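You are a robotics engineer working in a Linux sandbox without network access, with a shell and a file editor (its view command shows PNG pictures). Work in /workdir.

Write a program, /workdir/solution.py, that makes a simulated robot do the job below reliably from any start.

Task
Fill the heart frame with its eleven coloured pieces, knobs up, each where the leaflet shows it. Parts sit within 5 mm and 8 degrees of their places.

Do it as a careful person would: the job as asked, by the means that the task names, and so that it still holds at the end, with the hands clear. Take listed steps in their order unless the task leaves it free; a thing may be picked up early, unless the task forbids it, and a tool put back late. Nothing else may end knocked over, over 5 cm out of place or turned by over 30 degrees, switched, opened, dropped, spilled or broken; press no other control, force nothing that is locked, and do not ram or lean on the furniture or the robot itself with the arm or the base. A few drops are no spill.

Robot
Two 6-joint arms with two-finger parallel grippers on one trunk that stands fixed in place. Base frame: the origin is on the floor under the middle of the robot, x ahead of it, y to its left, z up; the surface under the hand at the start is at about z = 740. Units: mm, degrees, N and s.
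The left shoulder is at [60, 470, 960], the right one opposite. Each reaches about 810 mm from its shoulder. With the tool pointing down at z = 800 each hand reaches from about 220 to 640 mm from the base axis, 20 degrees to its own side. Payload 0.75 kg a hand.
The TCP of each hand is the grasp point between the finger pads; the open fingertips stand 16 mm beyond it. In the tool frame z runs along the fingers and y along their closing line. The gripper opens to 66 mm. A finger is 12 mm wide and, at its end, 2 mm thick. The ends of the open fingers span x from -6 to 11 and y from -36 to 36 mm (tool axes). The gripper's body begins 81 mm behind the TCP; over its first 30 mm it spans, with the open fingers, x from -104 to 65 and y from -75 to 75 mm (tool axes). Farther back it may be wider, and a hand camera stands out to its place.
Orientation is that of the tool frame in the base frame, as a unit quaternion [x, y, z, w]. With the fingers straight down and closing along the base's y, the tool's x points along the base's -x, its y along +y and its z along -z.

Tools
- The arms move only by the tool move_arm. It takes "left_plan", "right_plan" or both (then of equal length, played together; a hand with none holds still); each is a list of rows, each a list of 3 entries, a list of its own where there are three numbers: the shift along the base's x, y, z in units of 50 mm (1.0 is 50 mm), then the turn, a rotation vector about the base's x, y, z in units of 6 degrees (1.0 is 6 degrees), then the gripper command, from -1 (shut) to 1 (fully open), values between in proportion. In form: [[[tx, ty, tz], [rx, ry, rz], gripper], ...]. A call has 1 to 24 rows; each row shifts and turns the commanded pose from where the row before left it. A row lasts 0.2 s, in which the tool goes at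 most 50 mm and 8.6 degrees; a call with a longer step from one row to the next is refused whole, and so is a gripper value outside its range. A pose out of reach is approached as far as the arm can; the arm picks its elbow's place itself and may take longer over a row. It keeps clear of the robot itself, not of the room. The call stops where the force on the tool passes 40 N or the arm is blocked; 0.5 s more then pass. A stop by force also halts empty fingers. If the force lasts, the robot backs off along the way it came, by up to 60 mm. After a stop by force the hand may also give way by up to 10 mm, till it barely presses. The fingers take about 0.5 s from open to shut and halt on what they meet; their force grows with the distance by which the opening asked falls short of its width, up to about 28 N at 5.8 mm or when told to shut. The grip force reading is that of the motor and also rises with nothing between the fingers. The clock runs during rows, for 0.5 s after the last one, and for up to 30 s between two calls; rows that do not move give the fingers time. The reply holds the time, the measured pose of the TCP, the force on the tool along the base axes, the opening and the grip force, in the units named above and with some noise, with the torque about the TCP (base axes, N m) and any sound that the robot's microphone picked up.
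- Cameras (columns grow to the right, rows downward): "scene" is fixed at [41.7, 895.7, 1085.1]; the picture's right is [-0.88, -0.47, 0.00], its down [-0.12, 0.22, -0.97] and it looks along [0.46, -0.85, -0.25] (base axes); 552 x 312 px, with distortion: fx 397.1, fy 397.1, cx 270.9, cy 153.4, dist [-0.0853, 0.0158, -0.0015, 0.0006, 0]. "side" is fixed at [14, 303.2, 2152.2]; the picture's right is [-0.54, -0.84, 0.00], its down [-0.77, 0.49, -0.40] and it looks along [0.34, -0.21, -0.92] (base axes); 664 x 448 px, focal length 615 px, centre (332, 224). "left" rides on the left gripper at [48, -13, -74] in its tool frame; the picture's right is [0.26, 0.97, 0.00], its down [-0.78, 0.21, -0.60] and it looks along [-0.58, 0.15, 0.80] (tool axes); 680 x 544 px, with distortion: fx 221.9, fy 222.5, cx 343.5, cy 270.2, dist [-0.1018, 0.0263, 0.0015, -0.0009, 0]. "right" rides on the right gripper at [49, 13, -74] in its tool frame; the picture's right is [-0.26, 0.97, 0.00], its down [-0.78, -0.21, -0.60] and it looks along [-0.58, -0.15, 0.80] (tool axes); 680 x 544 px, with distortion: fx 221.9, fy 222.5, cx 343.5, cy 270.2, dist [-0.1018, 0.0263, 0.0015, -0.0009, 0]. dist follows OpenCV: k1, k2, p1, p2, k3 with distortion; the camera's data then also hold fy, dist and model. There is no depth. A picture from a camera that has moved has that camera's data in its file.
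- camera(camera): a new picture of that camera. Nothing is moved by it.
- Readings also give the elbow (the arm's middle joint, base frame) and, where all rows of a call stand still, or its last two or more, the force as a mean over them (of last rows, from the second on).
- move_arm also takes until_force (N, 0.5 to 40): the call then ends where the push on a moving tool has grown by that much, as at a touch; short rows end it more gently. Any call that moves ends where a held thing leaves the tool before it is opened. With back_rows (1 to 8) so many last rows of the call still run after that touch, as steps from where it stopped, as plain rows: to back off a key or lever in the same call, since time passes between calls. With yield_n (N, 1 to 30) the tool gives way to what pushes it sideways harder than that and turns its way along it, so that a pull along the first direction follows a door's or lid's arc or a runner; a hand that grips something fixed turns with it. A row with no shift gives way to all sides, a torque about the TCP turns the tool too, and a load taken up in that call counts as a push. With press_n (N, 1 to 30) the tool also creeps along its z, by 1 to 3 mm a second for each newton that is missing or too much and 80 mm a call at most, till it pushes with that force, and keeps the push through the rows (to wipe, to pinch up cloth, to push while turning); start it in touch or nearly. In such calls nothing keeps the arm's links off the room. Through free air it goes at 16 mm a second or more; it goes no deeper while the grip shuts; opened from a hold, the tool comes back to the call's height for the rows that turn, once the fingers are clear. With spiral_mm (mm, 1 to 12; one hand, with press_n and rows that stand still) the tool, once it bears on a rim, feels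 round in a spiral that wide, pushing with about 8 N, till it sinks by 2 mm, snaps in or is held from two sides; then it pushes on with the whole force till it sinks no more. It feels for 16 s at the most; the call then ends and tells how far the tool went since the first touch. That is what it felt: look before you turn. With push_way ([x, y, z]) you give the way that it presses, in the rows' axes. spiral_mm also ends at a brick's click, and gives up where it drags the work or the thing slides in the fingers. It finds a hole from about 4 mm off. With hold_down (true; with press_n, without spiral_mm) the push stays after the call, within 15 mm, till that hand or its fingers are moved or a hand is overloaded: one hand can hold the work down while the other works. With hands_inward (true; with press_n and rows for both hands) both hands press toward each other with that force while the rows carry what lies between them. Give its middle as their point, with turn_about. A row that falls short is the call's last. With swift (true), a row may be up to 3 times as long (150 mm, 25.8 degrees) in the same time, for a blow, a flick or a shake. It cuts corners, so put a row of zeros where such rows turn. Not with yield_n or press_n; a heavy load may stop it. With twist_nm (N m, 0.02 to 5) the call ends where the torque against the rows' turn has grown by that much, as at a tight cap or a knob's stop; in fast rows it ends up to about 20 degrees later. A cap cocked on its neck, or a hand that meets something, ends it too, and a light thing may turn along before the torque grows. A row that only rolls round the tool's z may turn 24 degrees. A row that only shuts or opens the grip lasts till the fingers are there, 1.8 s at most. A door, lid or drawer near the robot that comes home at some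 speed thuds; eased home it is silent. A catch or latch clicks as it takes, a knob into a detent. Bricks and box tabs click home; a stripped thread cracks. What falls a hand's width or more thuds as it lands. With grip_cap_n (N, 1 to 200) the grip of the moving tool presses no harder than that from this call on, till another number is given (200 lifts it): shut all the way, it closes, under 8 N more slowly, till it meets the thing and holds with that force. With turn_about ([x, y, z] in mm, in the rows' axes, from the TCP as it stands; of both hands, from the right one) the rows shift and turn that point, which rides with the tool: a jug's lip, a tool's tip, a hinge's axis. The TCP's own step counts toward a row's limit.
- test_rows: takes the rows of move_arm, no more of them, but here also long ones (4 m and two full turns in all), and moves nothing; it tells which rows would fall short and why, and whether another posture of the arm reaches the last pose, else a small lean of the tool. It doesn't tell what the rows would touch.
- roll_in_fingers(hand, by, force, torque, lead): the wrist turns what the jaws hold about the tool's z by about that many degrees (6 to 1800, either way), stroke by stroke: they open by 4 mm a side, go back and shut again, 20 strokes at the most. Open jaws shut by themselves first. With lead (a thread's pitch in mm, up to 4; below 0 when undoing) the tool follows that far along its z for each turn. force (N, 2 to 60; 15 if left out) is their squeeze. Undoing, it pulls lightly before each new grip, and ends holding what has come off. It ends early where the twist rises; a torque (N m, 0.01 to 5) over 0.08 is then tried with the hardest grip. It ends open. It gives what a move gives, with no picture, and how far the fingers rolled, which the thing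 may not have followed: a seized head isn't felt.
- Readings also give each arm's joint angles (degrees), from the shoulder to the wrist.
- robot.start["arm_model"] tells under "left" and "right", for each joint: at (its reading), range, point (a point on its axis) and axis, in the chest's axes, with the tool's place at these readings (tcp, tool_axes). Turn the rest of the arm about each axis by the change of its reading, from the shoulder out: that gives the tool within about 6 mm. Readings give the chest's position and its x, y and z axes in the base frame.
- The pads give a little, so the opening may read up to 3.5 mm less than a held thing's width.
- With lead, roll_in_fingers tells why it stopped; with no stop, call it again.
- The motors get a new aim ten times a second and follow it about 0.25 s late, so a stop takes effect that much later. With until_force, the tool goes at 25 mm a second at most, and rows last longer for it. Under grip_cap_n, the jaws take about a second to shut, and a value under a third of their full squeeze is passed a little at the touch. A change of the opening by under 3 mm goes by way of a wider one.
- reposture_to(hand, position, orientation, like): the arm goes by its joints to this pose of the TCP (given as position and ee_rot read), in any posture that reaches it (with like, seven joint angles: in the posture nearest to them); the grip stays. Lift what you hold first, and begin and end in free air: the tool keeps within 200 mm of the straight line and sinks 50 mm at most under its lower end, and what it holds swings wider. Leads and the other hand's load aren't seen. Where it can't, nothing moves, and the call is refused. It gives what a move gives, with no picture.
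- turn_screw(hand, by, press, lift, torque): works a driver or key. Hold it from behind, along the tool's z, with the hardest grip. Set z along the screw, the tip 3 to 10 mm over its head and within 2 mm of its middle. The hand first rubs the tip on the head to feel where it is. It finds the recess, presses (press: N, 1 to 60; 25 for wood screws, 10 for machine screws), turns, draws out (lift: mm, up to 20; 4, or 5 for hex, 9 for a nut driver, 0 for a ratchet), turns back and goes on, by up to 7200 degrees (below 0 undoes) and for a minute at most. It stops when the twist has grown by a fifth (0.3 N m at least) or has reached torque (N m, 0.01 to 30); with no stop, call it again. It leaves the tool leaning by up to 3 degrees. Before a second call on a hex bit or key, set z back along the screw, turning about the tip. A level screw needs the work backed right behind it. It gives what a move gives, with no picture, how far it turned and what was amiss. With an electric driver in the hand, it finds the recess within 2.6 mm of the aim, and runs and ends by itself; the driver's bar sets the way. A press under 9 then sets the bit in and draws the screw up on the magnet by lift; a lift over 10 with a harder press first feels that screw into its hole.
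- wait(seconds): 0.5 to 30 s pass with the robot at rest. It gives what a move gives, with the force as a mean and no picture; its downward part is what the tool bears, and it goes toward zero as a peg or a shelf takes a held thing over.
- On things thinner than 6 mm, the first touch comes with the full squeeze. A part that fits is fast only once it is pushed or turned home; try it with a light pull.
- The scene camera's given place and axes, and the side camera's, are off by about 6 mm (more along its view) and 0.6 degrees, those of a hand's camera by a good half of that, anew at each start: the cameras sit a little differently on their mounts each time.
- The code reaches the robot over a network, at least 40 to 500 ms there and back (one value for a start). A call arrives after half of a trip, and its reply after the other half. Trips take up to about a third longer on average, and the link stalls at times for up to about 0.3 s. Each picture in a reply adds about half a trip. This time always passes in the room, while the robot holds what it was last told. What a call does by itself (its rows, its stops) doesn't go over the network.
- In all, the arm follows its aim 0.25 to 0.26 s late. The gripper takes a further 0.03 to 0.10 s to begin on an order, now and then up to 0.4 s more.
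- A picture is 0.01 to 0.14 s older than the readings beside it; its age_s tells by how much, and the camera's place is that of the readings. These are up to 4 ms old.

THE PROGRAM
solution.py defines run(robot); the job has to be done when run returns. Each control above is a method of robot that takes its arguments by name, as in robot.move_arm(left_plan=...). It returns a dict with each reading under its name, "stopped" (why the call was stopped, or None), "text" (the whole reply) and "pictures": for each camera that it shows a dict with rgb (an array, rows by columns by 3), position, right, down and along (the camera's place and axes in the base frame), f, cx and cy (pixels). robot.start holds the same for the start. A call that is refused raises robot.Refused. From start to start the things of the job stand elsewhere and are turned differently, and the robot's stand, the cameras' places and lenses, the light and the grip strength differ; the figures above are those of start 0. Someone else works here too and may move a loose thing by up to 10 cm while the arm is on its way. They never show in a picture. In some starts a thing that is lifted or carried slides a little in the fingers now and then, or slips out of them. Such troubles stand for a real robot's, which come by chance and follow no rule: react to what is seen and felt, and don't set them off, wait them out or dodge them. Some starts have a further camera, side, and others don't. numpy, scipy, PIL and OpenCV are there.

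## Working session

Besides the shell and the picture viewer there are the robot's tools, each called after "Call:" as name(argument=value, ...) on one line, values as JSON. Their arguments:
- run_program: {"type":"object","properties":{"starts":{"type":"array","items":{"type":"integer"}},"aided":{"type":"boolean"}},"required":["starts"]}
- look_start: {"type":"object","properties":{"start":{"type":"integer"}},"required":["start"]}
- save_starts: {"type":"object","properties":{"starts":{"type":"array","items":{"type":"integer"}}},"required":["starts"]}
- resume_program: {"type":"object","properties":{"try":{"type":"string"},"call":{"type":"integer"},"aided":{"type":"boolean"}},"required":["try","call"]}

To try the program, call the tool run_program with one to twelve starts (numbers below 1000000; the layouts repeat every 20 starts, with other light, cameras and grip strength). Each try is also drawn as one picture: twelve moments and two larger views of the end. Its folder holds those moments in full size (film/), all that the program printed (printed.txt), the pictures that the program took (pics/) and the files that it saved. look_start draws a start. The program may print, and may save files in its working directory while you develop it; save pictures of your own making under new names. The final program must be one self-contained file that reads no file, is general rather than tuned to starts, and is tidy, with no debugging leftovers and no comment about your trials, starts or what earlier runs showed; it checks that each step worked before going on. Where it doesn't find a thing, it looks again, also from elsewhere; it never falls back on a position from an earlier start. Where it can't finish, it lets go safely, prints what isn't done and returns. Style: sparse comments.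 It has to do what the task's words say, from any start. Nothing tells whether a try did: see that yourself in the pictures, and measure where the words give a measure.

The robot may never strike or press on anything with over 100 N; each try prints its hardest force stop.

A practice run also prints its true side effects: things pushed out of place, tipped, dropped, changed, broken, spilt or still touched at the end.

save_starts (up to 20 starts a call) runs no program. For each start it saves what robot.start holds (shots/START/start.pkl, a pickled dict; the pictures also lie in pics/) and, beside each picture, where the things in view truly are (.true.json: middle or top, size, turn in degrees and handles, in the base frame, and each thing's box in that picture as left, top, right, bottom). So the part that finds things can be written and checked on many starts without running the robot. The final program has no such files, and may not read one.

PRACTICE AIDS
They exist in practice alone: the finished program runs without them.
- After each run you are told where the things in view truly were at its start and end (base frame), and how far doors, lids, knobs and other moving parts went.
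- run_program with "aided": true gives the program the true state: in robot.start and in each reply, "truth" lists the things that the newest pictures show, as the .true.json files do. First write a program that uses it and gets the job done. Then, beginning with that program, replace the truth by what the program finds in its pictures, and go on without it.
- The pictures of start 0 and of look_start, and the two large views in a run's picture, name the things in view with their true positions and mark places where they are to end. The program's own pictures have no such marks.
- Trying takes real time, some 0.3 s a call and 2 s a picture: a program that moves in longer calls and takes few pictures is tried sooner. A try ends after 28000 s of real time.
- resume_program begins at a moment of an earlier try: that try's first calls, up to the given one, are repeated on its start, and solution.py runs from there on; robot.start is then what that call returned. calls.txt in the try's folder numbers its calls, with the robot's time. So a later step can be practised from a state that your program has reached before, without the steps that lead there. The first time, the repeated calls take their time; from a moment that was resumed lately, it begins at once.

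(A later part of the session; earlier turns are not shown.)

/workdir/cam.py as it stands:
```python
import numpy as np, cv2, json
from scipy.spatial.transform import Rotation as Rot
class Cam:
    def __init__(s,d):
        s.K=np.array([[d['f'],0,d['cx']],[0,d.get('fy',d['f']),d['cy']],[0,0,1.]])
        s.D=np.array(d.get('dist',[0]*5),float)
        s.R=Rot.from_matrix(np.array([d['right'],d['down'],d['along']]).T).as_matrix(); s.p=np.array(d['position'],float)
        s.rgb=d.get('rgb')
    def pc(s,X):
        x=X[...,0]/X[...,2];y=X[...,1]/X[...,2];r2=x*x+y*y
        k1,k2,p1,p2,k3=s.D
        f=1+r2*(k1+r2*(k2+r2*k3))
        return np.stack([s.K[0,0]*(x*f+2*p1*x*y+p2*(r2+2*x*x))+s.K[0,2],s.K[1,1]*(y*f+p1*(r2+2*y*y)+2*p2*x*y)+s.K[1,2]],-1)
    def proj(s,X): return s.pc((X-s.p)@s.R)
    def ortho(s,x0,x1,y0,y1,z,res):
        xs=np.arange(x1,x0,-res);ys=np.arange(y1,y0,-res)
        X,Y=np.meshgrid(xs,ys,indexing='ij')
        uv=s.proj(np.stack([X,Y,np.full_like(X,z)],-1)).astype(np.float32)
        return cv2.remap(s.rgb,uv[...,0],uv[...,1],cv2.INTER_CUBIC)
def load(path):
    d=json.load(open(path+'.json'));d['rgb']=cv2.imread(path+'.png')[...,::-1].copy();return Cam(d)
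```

Call:
run_program(starts=[0], aided=true)

```text
start 0: the program ran to its end; ended at 64 s after 66 calls; force stops 0; side effects: none; picture: runs/005_start0/film.png
truly, at the start (base frame, mm): heart frame middle [413.0, 13.0, 747.0], turned -94.0 degrees; red square middle [665.0, -305.0, 754.0], turned 166.0 degrees; yellow triangle middle [328.0, 198.0, 754.0], turned -15.0 degrees; blue rhomboid middle [522.0, 451.0, 754.0], turned 150.0 degrees; white triangle middle [458.0, -205.0, 754.0], turned 127.0 degrees; green triangle middle [569.0, 203.0, 754.0], turned -107.0 degrees; purple triangle middle [551.0, -240.0, 754.0], turned -110.0 degrees; orange quadrant middle [602.0, 329.0, 754.0], turned 0.0 degrees; teal wedge middle [324.0, 341.0, 754.0], turned -73.0 degrees; pink wedge middle [609.0, -456.0, 754.0], turned 93.0 degrees; black quadrant middle [440.0, 210.0, 754.0], turned -94.0 degrees; brown quadrant middle [353.0, -268.0, 754.0], turned -111.0 degrees
truly, at the end (base frame, mm): heart frame middle [413.0, 13.0, 747.0], turned -94.0 degrees; red square middle [665.0, -305.0, 754.0], turned 166.0 degrees; yellow triangle middle [365.0, 5.0, 760.0], turned 5.0 degrees; blue rhomboid middle [522.0, 451.0, 754.0], turned 150.0 degrees; white triangle middle [458.0, -205.0, 754.0], turned 127.0 degrees; green triangle middle [569.0, 203.0, 754.0], turned -107.0 degrees; purple triangle middle [551.0, -240.0, 754.0], turned -110.0 degrees; orange quadrant middle [602.0, 329.0, 754.0], turned 0.0 degrees; teal wedge middle [324.0, 341.0, 754.0], turned -73.0 degrees; pink wedge middle [609.0, -456.0, 754.0], turned 93.0 degrees; black quadrant middle [440.0, 210.0, 754.0], turned -94.0 degrees; brown quadrant middle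 [353.0, -268.0, 754.0], turned -111.0 degrees; leaflet middle [755.0, -9.0, 873.0], turned -87.0 degrees
1.02, 2.41]
left_moment: [-0.02, -0.08, 0.0]
left_width: 10.7
left_gripper_force: 27.9
left_joint angles: [44.1, 26.0, 0.0, 113.7, 0.1, 41.5, 44.2]
left_elbow: [189.3, 342.6, 1201.5]
right_position: [359.5, -212.1, 980.2]
right_ee_rot: [-0.003, 1.0, -0.006, -0.004]
right_contact_force: [0.1, -0.2, -0.8]
right_mean force: [-0.34, -0.79, -0.28]
right_moment: [0.04, -0.03, 0.0]
right_width: 66.0
right_gripper_force: 0.0
right_joint angles: [40.8, 9.0, 0.0, 93.9, -0.2, 77.9, 40.5]
right_elbow: [139.6, -400.8, 1245.6]
left joints allow a turn about the tool's z of: [220.0, -130.0]
chest position: [0.2, 0.0, 960.0]
chest axes: [[1.0, 0.0, 0.0], [0.0, 1.0, 0.0], [0.0, 0.0, 1.0]]
lift [325.2 213.4 802.5] [-0.5, -0.1, -3.6] 10.7 28.1 None
b [364.6 -62.  900.7] [-1.9, -1.3, 0.6] 66.0 0.0 None
b [367.7 -32.6 875.5] [-2.3, -1.1, 1.5] 66.0 0.1 None
servo [401.3  11.8 794.7] [-4.2, 6.5, -0.1] 10.8 27.8 None
down [401.3  11.7 794.7] [-2.9, 4.4, 0.2] 10.8 28.4 None
down [401.1  11.1 793.6] [-1.2, 2.9, 0.7] 10.8 27.9 None
down [400.5  11.1 790.7] [-3.0, 2.7, 1.2] 10.8 28.0 None
down [400.8  10.3 790.2] [0.3, 1.2, 0.8] 10.8 27.9 None
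down [400.8  10.2 787.1] [-0.7, 2.1, 1.2] 10.8 28.3 None
down [401.1  10.1 786.1] [-0.7, 1.6, 0.6] 10.8 27.8 None
down [400.8  10.3 783.2] [-1.1, 0.2, 0.7] 10.8 28.0 None
down [401.2   9.7 783. ] [1.0, -0.4, 0.3] 10.8 28.0 None
down [400.9   9.7 781.9] [-1.8, 2.5, 4.6] 10.8 27.9 None
down [401.2   9.3 781.8] [-2.2, 3.6, 7.0] 10.8 28.4 None
up [401.2   9.3 781.7] [0.5, 0.0, 3.5] 10.8 27.7 None
push [400.5  10.2 781.7] [5.2, -7.2, 6.0] 10.8 28.1 None
push [397.5  12.2 781.8] [5.6, -6.3, 4.9] 10.8 28.2 None
push [394.4  13.1 781.7] [6.4, -5.5, 4.6] 10.8 27.9 None
push [389.   13.7 781.6] [6.5, -5.7, 5.5] 10.8 27.8 None
push [385.1  13.9 781.6] [4.6, -4.8, 4.8] 10.8 28.1 None
push [380.6  13.7 781.7] [6.1, -4.9, 5.2] 10.8 27.6 None
push [375.4  13.6 781.9] [5.0, -4.4, 5.1] 10.8 27.6 None
push [370.1  13.3 781.7] [6.2, -4.5, 5.0] 10.8 27.3 None
push [369.2  13.6 781.7] [5.6, -5.4, 5.4] 10.8 28.4 None
push [367.1  13.7 781.5] [5.6, -4.8, 5.1] 10.8 28.2 None
push [366.2  13.9 781.7] [6.1, -5.4, 4.8] 10.8 28.3 None
push [366.   14.2 781.7] [6.8, -6.7, 3.9] 10.8 28.0 None
push [365.9  14.4 781.7] [7.4, -7.8, 4.6] 10.8 28.5 None
push [365.9  14.9 781.8] [8.8, -7.5, 4.0] 10.8 28.0 None
push [365.7  15.4 781.8] [9.7, -7.9, 3.5] 10.8 27.7 None
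push [365.2  16.7 781.8] [10.6, -8.1, 2.4] 10.8 28.6 None
open [343.2   8.8 779.5] [1.0, -3.1, -1.3] 33.0 0.2 None
```

```bash
cd /workdir; python3 -c "
import pickle,numpy as np,cv2
log=pickle.load(open('runs/005_start0/log.pkl','rb'))
P=[e for e in log if 'pic' in e]
print([e['tag'] for e in P])
ims=[e['pic']['rgb'][60:400,140:540] for e in P]
ims+=[ims[0]*0]*(20-len(ims))
cv2.imwrite('tmp/a.png',np.vstack([np.hstack(ims[5*i:5*i+5]) for i in range(4)])[...,::-1])
"
```

```text
['a', 'b', 'c', 'd', 'e', 'f', 'g', 'g', 'g', 'g', 'g', 'h', 'i', 'j', 'k', 'k', 'k', 'k', 'l', 'm']
```

View /workdir/tmp/a.png

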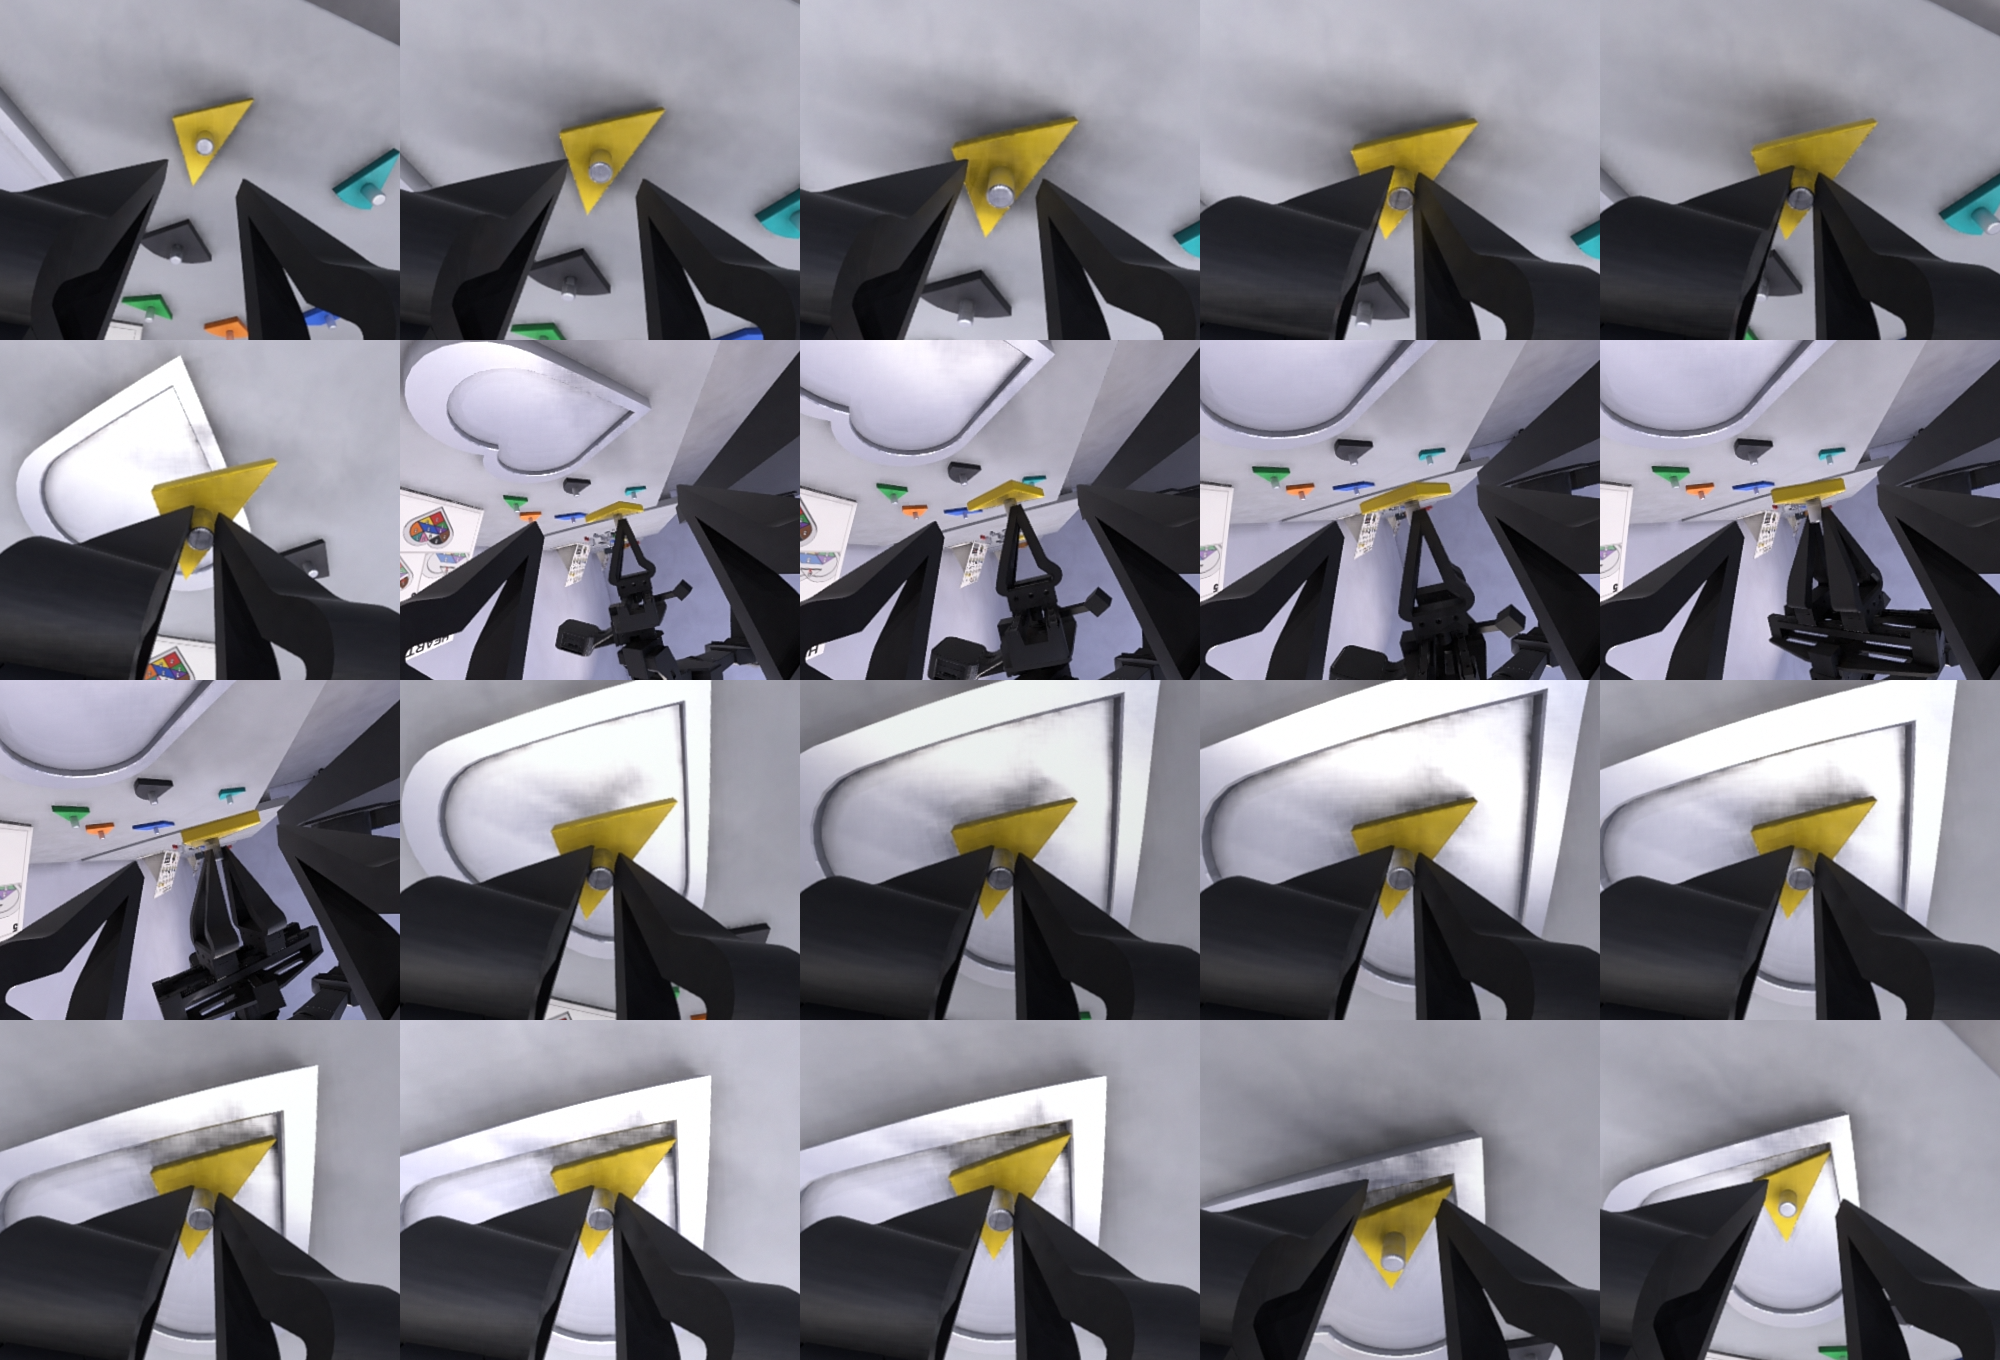

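```bash
cd /workdir; python3 -c "
import pickle,numpy as np,cv2
log=pickle.load(open('runs/005_start0/log.pkl','rb'))
P=[e['pic']['rgb'] for e in log if 'pic' in e]
z=lambda im,x,y:cv2.resize(im[y:y+90,x:x+120][::-1,::-1],None,fx=5.5,fy=5.5,interpolation=cv2.INTER_CUBIC)
g=np.vstack([np.hstack([z(P[8],285,175),z(P[9],290,180),z(P[10],300,170)]),np.hstack([z(P[2],290,170),z(P[3],290,185),z(P[16],310,165)])])
cv2.imwrite('tmp/a.png',g[...,::-1])
"; grep -v left_ runs/005_start0/printed.txt | head -4
```

```text
servo [329.6 208.6 798. ] [1.0, -0.1, 1.3] 33.1 0.0 None
servo [330.1 207.9 775.9] [0.7, -0.8, 1.0] 33.1 0.0 None
shut [329. 209. 775.] [-1.0, 1.0, 3.5] 10.7 27.9 None
t: 8.9
```

View /workdir/tmp/a.png

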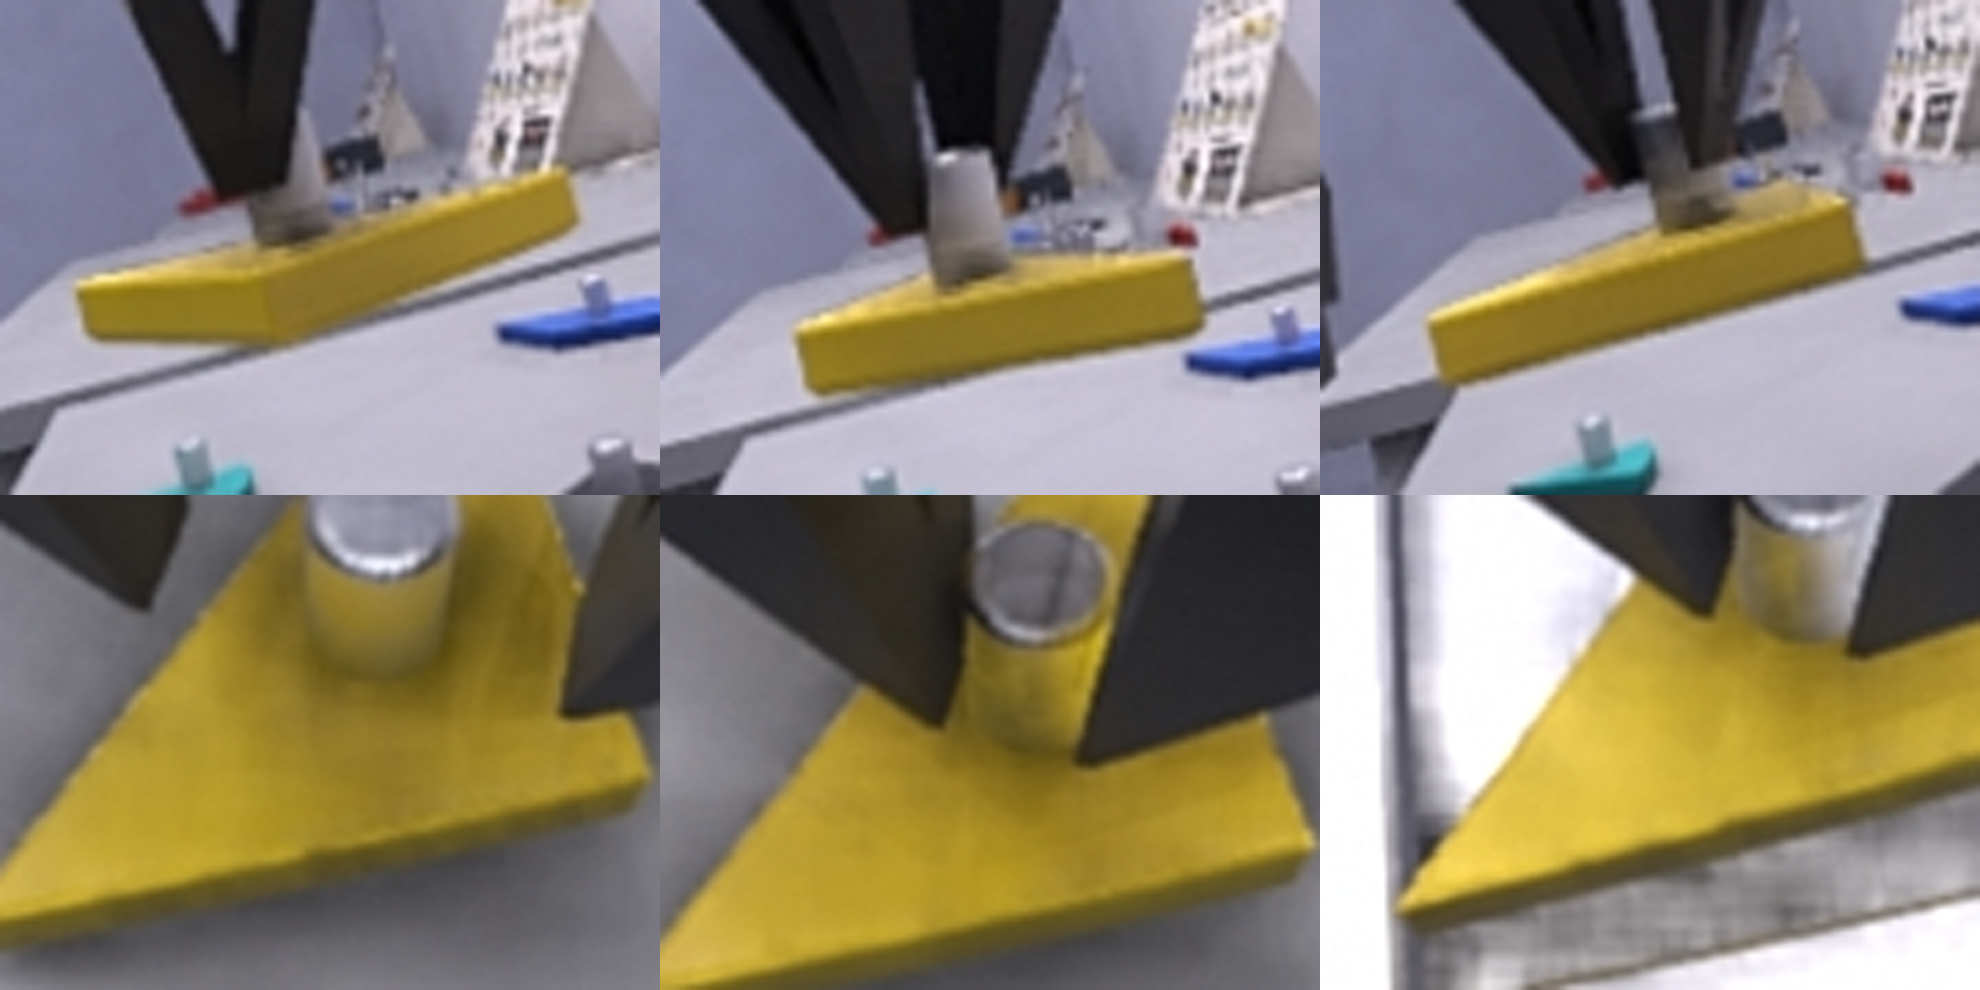

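```bash
cd /workdir
python3 -c "
import pickle,numpy as np,cv2
log=pickle.load(open('runs/005_start0/log.pkl','rb'))
P=[e['pic']['rgb'] for e in log if 'pic' in e]
a=cv2.imread('runs/002_start0/pics/051_left.png')[...,::-1]
def z(im):
    g=((im/255.)**.5*255).astype(np.uint8)[180:]
    g=cv2.resize(g,None,fx=2.5,fy=2.5,interpolation=cv2.INTER_CUBIC)
    for x in range(0,680,50):
        cv2.line(g,(int(x*2.5),0),(int(x*2.5),12),(255,0,0));cv2.putText(g,str(x),(int(x*2.5),25),0,.5,(255,0,0))
    for y in range(200,544,50):
        cv2.line(g,(0,int((y-180)*2.5)),(12,int((y-180)*2.5)),(255,0,0));cv2.putText(g,str(y),(14,int((y-180)*2.5)),0,.5,(255,0,0))
    return g
cv2.imwrite('tmp/a.png',np.vstack([z(a),z(P[12])])[...,::-1])
"
```

```text
(no output)
```

View /workdir/tmp/a.png

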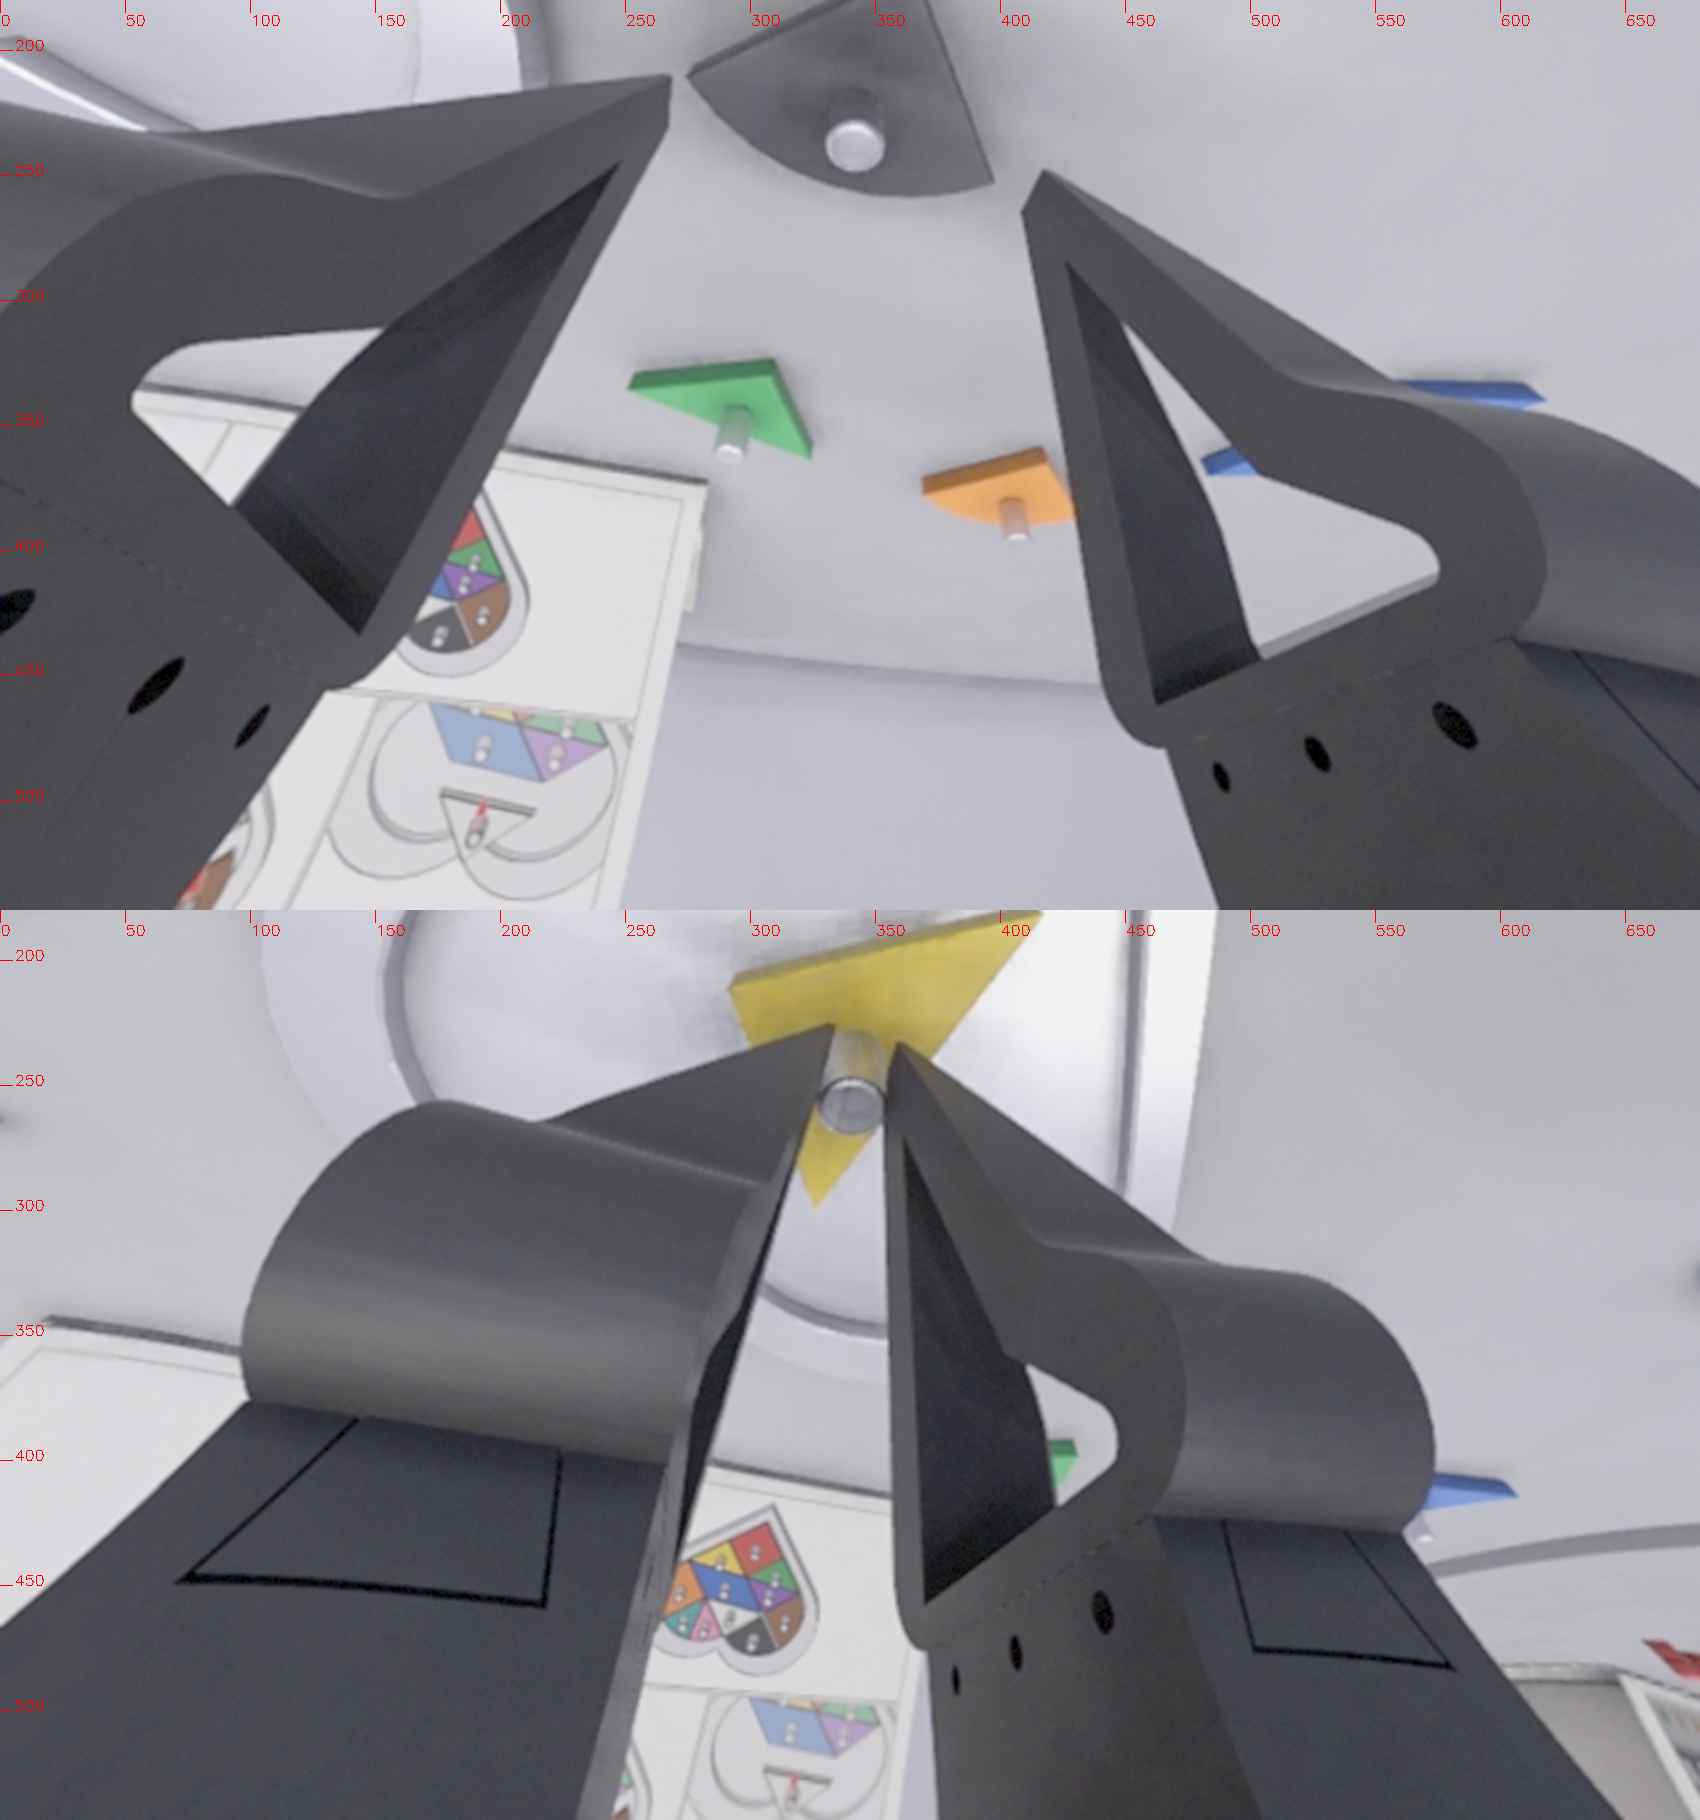

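```bash
cd /workdir; cat > fing.py <<'EOF'
import pickle,numpy as np,cv2
from cam import *
from scipy.optimize import least_squares
from scipy.ndimage import gaussian_filter1d
np.set_printoptions(precision=2,suppress=True,linewidth=200)
def toolcam(s,h):
    c=Cam(s['pictures'][h]);R=Rot.from_quat(s[h+'_ee_rot']).as_matrix();c.p=R.T@(c.p-s[h+'_position']);c.R=R.T@c.R;return c
S=[pickle.load(open(f'shots/{i}/start.pkl','rb')) for i in range(20)]
for h in('left','right'):
    C=[toolcam(s,h) for s in S];print(h,np.mean([c.p for c in C],0),np.std([c.p for c in C],0),Rot.from_matrix([c.R for c in C]).mean().as_rotvec(degrees=True),Rot.from_matrix([c.R for c in C]).as_rotvec(degrees=True).std(0),{(c.K[0,0],c.D[0]) for c in C})
c0=toolcam(S[0],'left')
obs={'A':[(671,77),(1044,170),(835,1026),(897,1042)],'B':[(668,127),(1022,211),None,(886,1085)],'C':[(190,131),(1395,380),(540,1122),(1215,1262)],'D':[(400,198),(1290,378),(770,1185),(1035,1240)],'E':[(400,637),(1101,680),None,(895,1600)],'F':[(360,633),(1158,704),None,(926,1603)],'G':[(325,690),(1167,747),None,(927,1650)],'H':[None,(1515,637),(665,1465),(1155,1515)],'I':[None,None,(250,1400),(1400,1530)],
'bulge_in':[None,(1546,570),(690,1380),(1186,1400)],'bulge_out':[None,None,(241,1350),(1435,1450)],'top_in':[(250,173),(1440,412),None,(1125,1262)],'top_out':[None,(1560,413),(450,1100),(1300,1275)]}
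def P(X,sg,w): return np.c_[X[:,0],sg*(X[:,1]+w/2),X[:,2]]
def mount(c,x):
    import copy;c=copy.copy(c);c.R=c.R@Rot.from_rotvec(x[:3],degrees=True).as_matrix();c.p=c.p+x[3:];return c
def res(y):
    c=mount(c0,y[:6]);X=y[6:].reshape(-1,3);o=[y[:6]/[.35,.35,.35,3,3,3]*.5]
    for k,(n,v) in enumerate(obs.items()):
        for i,u in enumerate(v):
            if u: o.append(c.proj(P(X[k:k+1],(-1,1)[i%2],(65.8,10.8)[i//2]))[0]-[u[0]/2.5-.3,180+(u[1]-910*(i//2))/2.5-.3])
    return np.concatenate(o)
r=least_squares(res,np.r_[np.zeros(6),np.tile([0,5,0],len(obs))],loss='soft_l1');print(r.x[:6],r.fun[6:])
for n,X in zip(obs,r.x[6:].reshape(-1,3)):print(n,X)
EOF
python3 fing.py
```

```text
left [ 48.58 -12.82 -74.09] [1.11 1.01 0.13] [-31.16 -23.94  72.41] [0.06 0.08 0.05] {(np.float64(221.9), np.float64(-0.1018))}
right [ 48.45  12.9  -73.62] [0.78 0.82 0.33] [-25.66 -33.35 100.83] [0.11 0.09 0.06] {(np.float64(221.9), np.float64(-0.1018))}
[ 0.08 -0.22 -0.23 -0.    0.98 -0.  ] [-0.02  0.23 -0.05 -0.38  0.11  0.21  0.35 -0.03 -0.65 -0.19  0.03 -0.72 -0.85  0.56 -1.38  1.44 -0.21  0.59  0.09 -1.33 -8.64 -4.05  0.22  0.57  0.46 -0.55 -0.27  0.47  0.04 -0.62  1.13 -0.29  0.14
  7.53  1.17 -0.23 -0.43  0.25 -0.08 -0.63 -0.44 -0.    0.09  0.06  0.03 -0.02  0.11  0.   -0.27  0.06  0.14  0.33  0.57 -0.31  0.04 -0.33 -0.05  0.5   0.13  0.05  0.06 -2.29 -0.36 14.62  0.1  -0.95
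 -0.13 20.12 -0.14  0.84  0.13 -0.88  0.04 -0.24 -0.78  0.74  0.39 -0.26  5.13  0.01]
A [ 9.8   0.09 11.19]
B [ 0.09  0.48 12.22]
C [ 19.63  24.67 -38.87]
D [ 20.93   5.68 -42.62]
E [-27.04   8.25 -56.93]
F [-15.02   7.16 -59.79]
G [-16.37   7.59 -63.35]
H [ 20.99   7.97 -63.24]
I [ 20.78  26.63 -63.12]
bulge_in [ 25.67   7.6  -61.02]
bulge_out [ 24.26  26.08 -62.57]
top_in [ 29.17   5.23 -52.14]
top_out [ 27.65  25.04 -48.23]
```

```bash
cd /workdir; cat > fing2.py <<'EOF'
import pickle,numpy as np,cv2,copy
from cam import *
from scipy.optimize import least_squares
from scipy.ndimage import gaussian_filter1d
from scipy.sparse import lil_matrix
np.set_printoptions(precision=2,suppress=True,linewidth=200)
def toolcam(p,r,h):
    c=Cam(p);R=Rot.from_quat(r[h+'_ee_rot']).as_matrix();c.p=R.T@(c.p-r[h+'_position']);c.R=R.T@c.R;c.w=r[h+'_width'];c.h=h;return c
S=[pickle.load(open(f'shots/{i}/start.pkl','rb')) for i in range(20)]
C=[toolcam(s['pictures'][h],s,h) for s in S for h in('left','right')];own=list(range(40))
log=pickle.load(open('runs/003_start0/log.pkl','rb'))
L=[toolcam(e['pic'],e['r'],'left') for e in log if 'pic' in e and e['hand']=='left'];print(np.mean([c.p for c in L],0),np.std([c.p for c in L],0),C[0].p)
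log=pickle.load(open('runs/005_start0/log.pkl','rb'))
for e in log:
    if 'pic' in e and e['tag'] in 'abm':
        c=toolcam(e['pic'],e['r'],'left');c.p=C[0].p;c.R=C[0].R;C.append(c);own.append(0)
for k,w in (('045',16.4),('049',65.8)):
    c=load(f'runs/002_start0/pics/{k}_left');c.p=C[0].p;c.R=C[0].R;c.w=w;C.append(c);own.append(0)
G0=np.array([[9.8,1.2,11.2],[19.6,24.7,-38.9],[9.8,.1,11.2],[0,.1,11.5],[0,.3,11.5],[-15,7,-55]])
def mount(c,x):
    c=copy.copy(c);c.R=c.R@Rot.from_rotvec(x[:3],degrees=True).as_matrix();c.p=c.p+x[3:];return c
TT=[np.linspace(.05,.85,24),np.linspace(.25,.75,4),np.linspace(.05,.9,24)]
def pts(G,w,d=0):
    X=np.vstack([G[2*i]+(t+d)[:,None]*(G[2*i+1]-G[2*i]) for i,t in enumerate(TT)])+[0,w/2,0]
    return np.vstack([X*[1,-1,1],X])
n1=sum(map(len,TT))
def measure(c,G,W):
    uv=c.proj(pts(G,c.w));t=c.proj(pts(G,c.w,.01))-uv;n=np.c_[t[:,1],-t[:,0]];n/=np.linalg.norm(n,axis=1)[:,None]
    n*=np.r_[-np.ones(24),np.ones(28),np.ones(24),-np.ones(28)][:,None]*-1*-1
    n*=-1
    s=np.arange(-W-2,W+2.01,.25);p=(uv[:,None]+s[None,:,None]*n[:,None]).astype(np.float32)
    pr=cv2.remap(np.minimum(c.rgb.max(2),255).astype(np.float32),p[...,0],p[...,1],cv2.INTER_CUBIC)
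    d=gaussian_filter1d(pr,2,axis=1,order=1)*4
    d*=np.sign(np.median(pr[:,-8:].mean(1)-pr[:,:8].mean(1)))
    d*=(np.minimum(np.roll(pr,8,1),np.roll(pr,-8,1))<70)
    d[:,:8]=0;d[:,-8:]=0
    i=d.argmax(1).clip(1,len(s)-2);r=np.arange(len(i));a,b,cc=d[r,i-1],d[r,i],d[r,i+1]
    off=s[i]+.25*.5*(a-cc)/np.minimum(a-2*b+cc,-1e-6)
    ok=b>8
    if c.w<60: ok[24:52]=False
    return ok,uv+off[:,None]*n,n
sig=np.array([.3,.3,.3,2.5,2.5,2.5])
xs=np.zeros((40,6));G=G0.copy()
for it,W in enumerate((24,10,5,3,2,2)):
    ms=[measure(mount(c,xs[o]),G,W) for c,o in zip(C,own)]
    def one(c,x,G,m): return ((mount(c,x).proj(pts(G,c.w))-m[1])*m[2]).sum(1)[m[0]]
    if it<2:
        for k in range(40): xs[k]=least_squares(lambda x:np.r_[one(C[k],x,G,ms[k]),x/sig*.5],xs[k],loss='cauchy',f_scale=W/6).x
        continue
    wt=[1/np.sqrt(1+(one(c,xs[o],G,m)/(W/5))**2) for c,o,m in zip(C,own,ms)]
    def res(y):
        G=y[:18].reshape(6,3);x=y[18:].reshape(40,6)
        return np.concatenate([one(c,x[o],G,m)*w for c,o,m,w in zip(C,own,ms,wt)]+[(x/sig).ravel()*.7,(G-G0).ravel()*.02,(G[[1,5],2]-[-36,-52]),[G[0,2]-G[2,2],G[3,0]-G[4,0],G[3,2]-G[4,2],G[2,1]-G[3,1]]])
    y=np.r_[G.ravel(),xs.ravel()];y=least_squares(res,y,method='lm',max_nfev=1100).x
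    G=y[:18].reshape(6,3);xs=y[18:].reshape(40,6);print(G.ravel(),np.median(abs(res(y))))
print(G);print(xs.mean(0),xs.std(0));print(xs[:6]);print([m[0].sum() for m in ms]);print(np.array([np.median(abs(one(c,xs[o],G,m))) for c,o,m in zip(C,own,ms)]))
P=np.array([c.p for c in C[:40]]);print(np.std((P+xs[:,3:])[::2],0),np.mean((P+xs[:,3:])[::2],0),np.mean((P+xs[:,3:])[1::2],0))
EOF
time python3 fing2.py
```

```text
[ 49.58 -12.48 -74.06] [1.01 0.62 0.26] [ 49.79 -12.51 -74.16]
[  6.77   5.03  15.4   16.93  27.64 -36.04  64.77   0.38  16.22  -4.26   0.33  16.07  -4.31   1.25  15.34 -23.94   6.81 -48.92] 0.12282568146284109
[ 11.9   11.63  -4.86  18.01  25.54 -36.1   11.47  -9.92  -4.86  -8.28  -9.94  -3.74  -8.28   1.84  -3.76 -25.65   6.53 -51.72] 0.07478517165997536
[  8.1    1.73  16.15  18.1   25.35 -36.29   3.33   1.8   16.13  -3.78   1.8    7.69  -3.78   0.21   7.69 -25.68   6.26 -52.01] 0.06661329884787295
[  8.25   3.14  13.88  18.28  24.73 -36.02   9.8    0.1   13.88  -2.38   0.1   13.22  -2.38  -0.07  13.22 -26.04   6.46 -52.04] 0.0807737398961492
[[  8.25   3.14  13.88]
 [ 18.28  24.73 -36.02]
 [  9.8    0.1   13.88]
 [ -2.38   0.1   13.22]
 [ -2.38  -0.07  13.22]
 [-26.04   6.46 -52.04]]
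[-0.    0.04  0.01  0.    0.64  0.02] [0.15 0.15 0.19 2.11 2.23 3.76]
[[ 0.4   0.09 -0.25 -2.51  0.72  4.66]
 [-0.47  0.02  0.42  0.44 -2.61 -2.09]
 [ 0.18  0.22 -0.31 -2.89 -2.41  2.51]
 [-0.18  0.3  -0.09  0.55  0.64 -1.98]
 [-0.07  0.01  0.08 -0.07  1.83  3.3 ]
 [ 0.11 -0.24  0.09 -2.09 -1.58  7.17]]
[np.int64(96), np.int64(96), np.int64(96), np.int64(95), np.int64(96), np.int64(96), np.int64(96), np.int64(96), np.int64(96), np.int64(96), np.int64(96), np.int64(96), np.int64(96), np.int64(95), np.int64(96), np.int64(95), np.int64(96), np.int64(96), np.int64(95), np.int64(95), np.int64(96), np.int64(96), np.int64(96), np.int64(96), np.int64(96), np.int64(96), np.int64(96), np.int64(96), np.int64(96), np.int64(96), np.int64(96), np.int64(96), np.int64(88), np.int64(96), np.int64(96), np.int64(96), np.int64(96), np.int64(95), np.int64(96), np.int64(96), np.int64(72), np.int64(72), np.int64(72), np.int64(72), np.int64(96)]
[0.13 0.09 0.08 0.09 0.07 0.07 0.1  0.07 0.1  0.1  0.09 0.09 0.09 0.06 0.11 0.08 0.07 0.06 0.08 0.1  0.07 0.07 0.09 0.07 0.08 0.08 0.08 0.09 0.09 0.07 0.07 0.1  0.07 0.08 0.08 0.08 0.09 0.08 0.09
 0.12 0.1  0.08 0.17 0.13 0.13]
[2.3  2.21 3.04] [ 48.12 -12.22 -72.9 ] [ 48.91  13.57 -74.77]
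real	1m10.240s
user	1m9.743s
sys	0m1.004s
```

```bash
cd /workdir; python3 - <<'EOF'
import pickle,numpy as np
from cam import *
np.set_printoptions(precision=2,suppress=True,linewidth=200)
def toolcam(p,r,h):
    c=Cam(p);R=Rot.from_quat(r[h+'_ee_rot']).as_matrix();c.p=R.T@(c.p-r[h+'_position']);c.R=R.T@c.R;c.w=r[h+'_width'];c.h=h;return c
log=pickle.load(open('runs/003_start0/log.pkl','rb'))
L=[e for e in log if 'pic' in e and e['hand']=='left']
for e in L[:16]+L[-8:]:
    c=toolcam(e['pic'],e['r'],'left');print(e['tag'],c.p,Rot.from_matrix(c.R).as_rotvec(degrees=True),e['r']['left_joint angles'])
for i in range(8):
    s=pickle.load(open(f'shots/{i}/start.pkl','rb'));print([toolcam(s['pictures'][h],s,h).p for h in('left','right')])
EOF
```

```text
frame [ 49.99 -12.61 -74.06] [-31.17 -23.9   72.49] [52.0, 55.1, 0.0, 42.8, 0.2, 83.2, 51.7]
frame [ 50.2  -13.79 -74.18] [-31.17 -23.96  72.46] [49.9, 50.0, 0.0, 61.3, 0.0, 71.0, 4.9]
frame [ 48.68 -14.61 -74.  ] [-31.1  -24.01  72.4 ] [52.6, 49.9, 0.0, 60.0, 0.0, 72.1, -47.1]
frame [ 47.06 -13.71 -74.37] [-31.09 -23.98  72.43] [52.6, 49.9, 0.0, 60.1, -0.1, 71.4, -107.0]
frame [ 47.52 -12.8  -74.19] [-31.15 -24.06  72.47] [54.0, 49.8, 0.0, 60.4, -6.1, 63.0, -143.2]
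frame [ 47.16 -11.7  -75.03] [-31.17 -23.93  72.46] [52.7, 52.0, 0.0, 60.6, -4.8, 44.4, -169.6]
frame [ 47.72 -12.13 -75.07] [-31.28 -23.95  72.54] [49.9, 52.1, 0.0, 59.9, -1.6, 55.1, -174.2]
frame [ 48.17 -14.58 -74.18] [-31.13 -23.9   72.43] [52.9, 51.1, 0.0, 59.3, 0.0, 72.0, -67.6]
frame [ 49.81 -13.48 -74.25] [-31.17 -23.9   72.17] [51.5, 46.4, 0.0, 68.6, -1.2, 57.7, 6.5]
frame [ 48.85 -13.68 -74.22] [-31.42 -24.37  72.3 ] [52.6, 51.1, 0.0, 59.9, -4.2, 46.0, 9.9]
frame [ 49.43 -11.68 -74.28] [-31.23 -23.89  72.43] [52.2, 48.9, 0.0, 63.2, 0.1, 70.0, 91.5]
frame [ 47.95 -11.41 -74.12] [-31.21 -23.9   72.45] [52.2, 48.8, 0.0, 63.4, 0.2, 70.2, 141.8]
frame [ 49.91 -12.17 -74.02] [-31.13 -23.92  72.49] [48.9, 48.9, 0.0, 60.6, -0.1, 72.8, 49.0]
j0 [ 50.19 -12.41 -74.29] [-31.11 -23.88  72.44] [48.9, 48.9, 0.0, 60.3, -0.1, 72.9, 48.8]
j0 [ 50.1  -12.41 -73.88] [-31.11 -23.93  72.47] [49.3, 48.8, 0.0, 60.3, -0.1, 72.9, 48.7]
j0 [ 50.   -12.66 -73.95] [-31.11 -23.81  72.48] [49.8, 48.8, 0.0, 60.3, 0.0, 72.9, 48.6]
orange quadrant [ 47.74 -11.63 -74.02] [-31.18 -24.    72.55] [0.1, 45.5, 0.0, 68.9, 0.1, 67.9, 96.6]
orange quadrant [ 47.47 -13.65 -73.91] [-31.25 -24.03  72.32] [-2.8, 42.1, 0.0, 77.8, 1.5, 62.1, 172.9]
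teal wedge [ 46.88 -13.29 -74.16] [-31.13 -24.07  72.38] [-3.1, 41.4, 0.0, 79.1, 1.7, 61.8, 175.3]
teal wedge [ 47.19 -13.22 -74.04] [-31.3  -24.09  72.52] [-3.4, 41.2, 0.0, 79.4, 2.2, 61.5, 175.3]
teal wedge [ 46.91 -13.34 -74.37] [-31.18 -23.96  72.5 ] [-3.8, 41.0, 0.0, 80.0, 2.7, 60.9, 175.3]
black quadrant [ 49.73 -11.48 -74.08] [-31.22 -23.97  72.49] [12.2, 70.7, 0.0, 20.6, -1.5, 91.9, 44.5]
black quadrant [ 49.33 -11.29 -74.23] [-31.12 -23.92  72.48] [12.2, 70.6, 0.0, 21.4, -1.4, 91.6, 52.1]
black quadrant [ 47.45 -11.92 -73.82] [-31.28 -24.02  72.47] [8.9, 61.3, 0.0, 41.1, 1.1, 81.9, 128.7]
[array([ 49.79, -12.51, -74.16]), array([ 48.71,  13.75, -73.55])]
[array([ 49.42, -12.06, -73.98]), array([ 48.55,  13.95, -73.46])]
[array([ 47.65, -11.05, -74.18]), array([ 47.44,  13.  , -73.58])]
[array([ 47.98, -14.25, -74.23]), array([ 48.89,  11.8 , -73.61])]
[array([ 47.56, -13.96, -73.82]), array([ 47.79,  11.71, -72.41])]
[array([ 49.69, -11.71, -74.05]), array([ 48.48,  14.16, -73.62])]
[array([ 47.39, -11.5 , -74.12]), array([ 47.04,  13.2 , -73.73])]
[array([ 48.06, -14.05, -74.07]), array([ 49.02,  11.7 , -74.25])]
```

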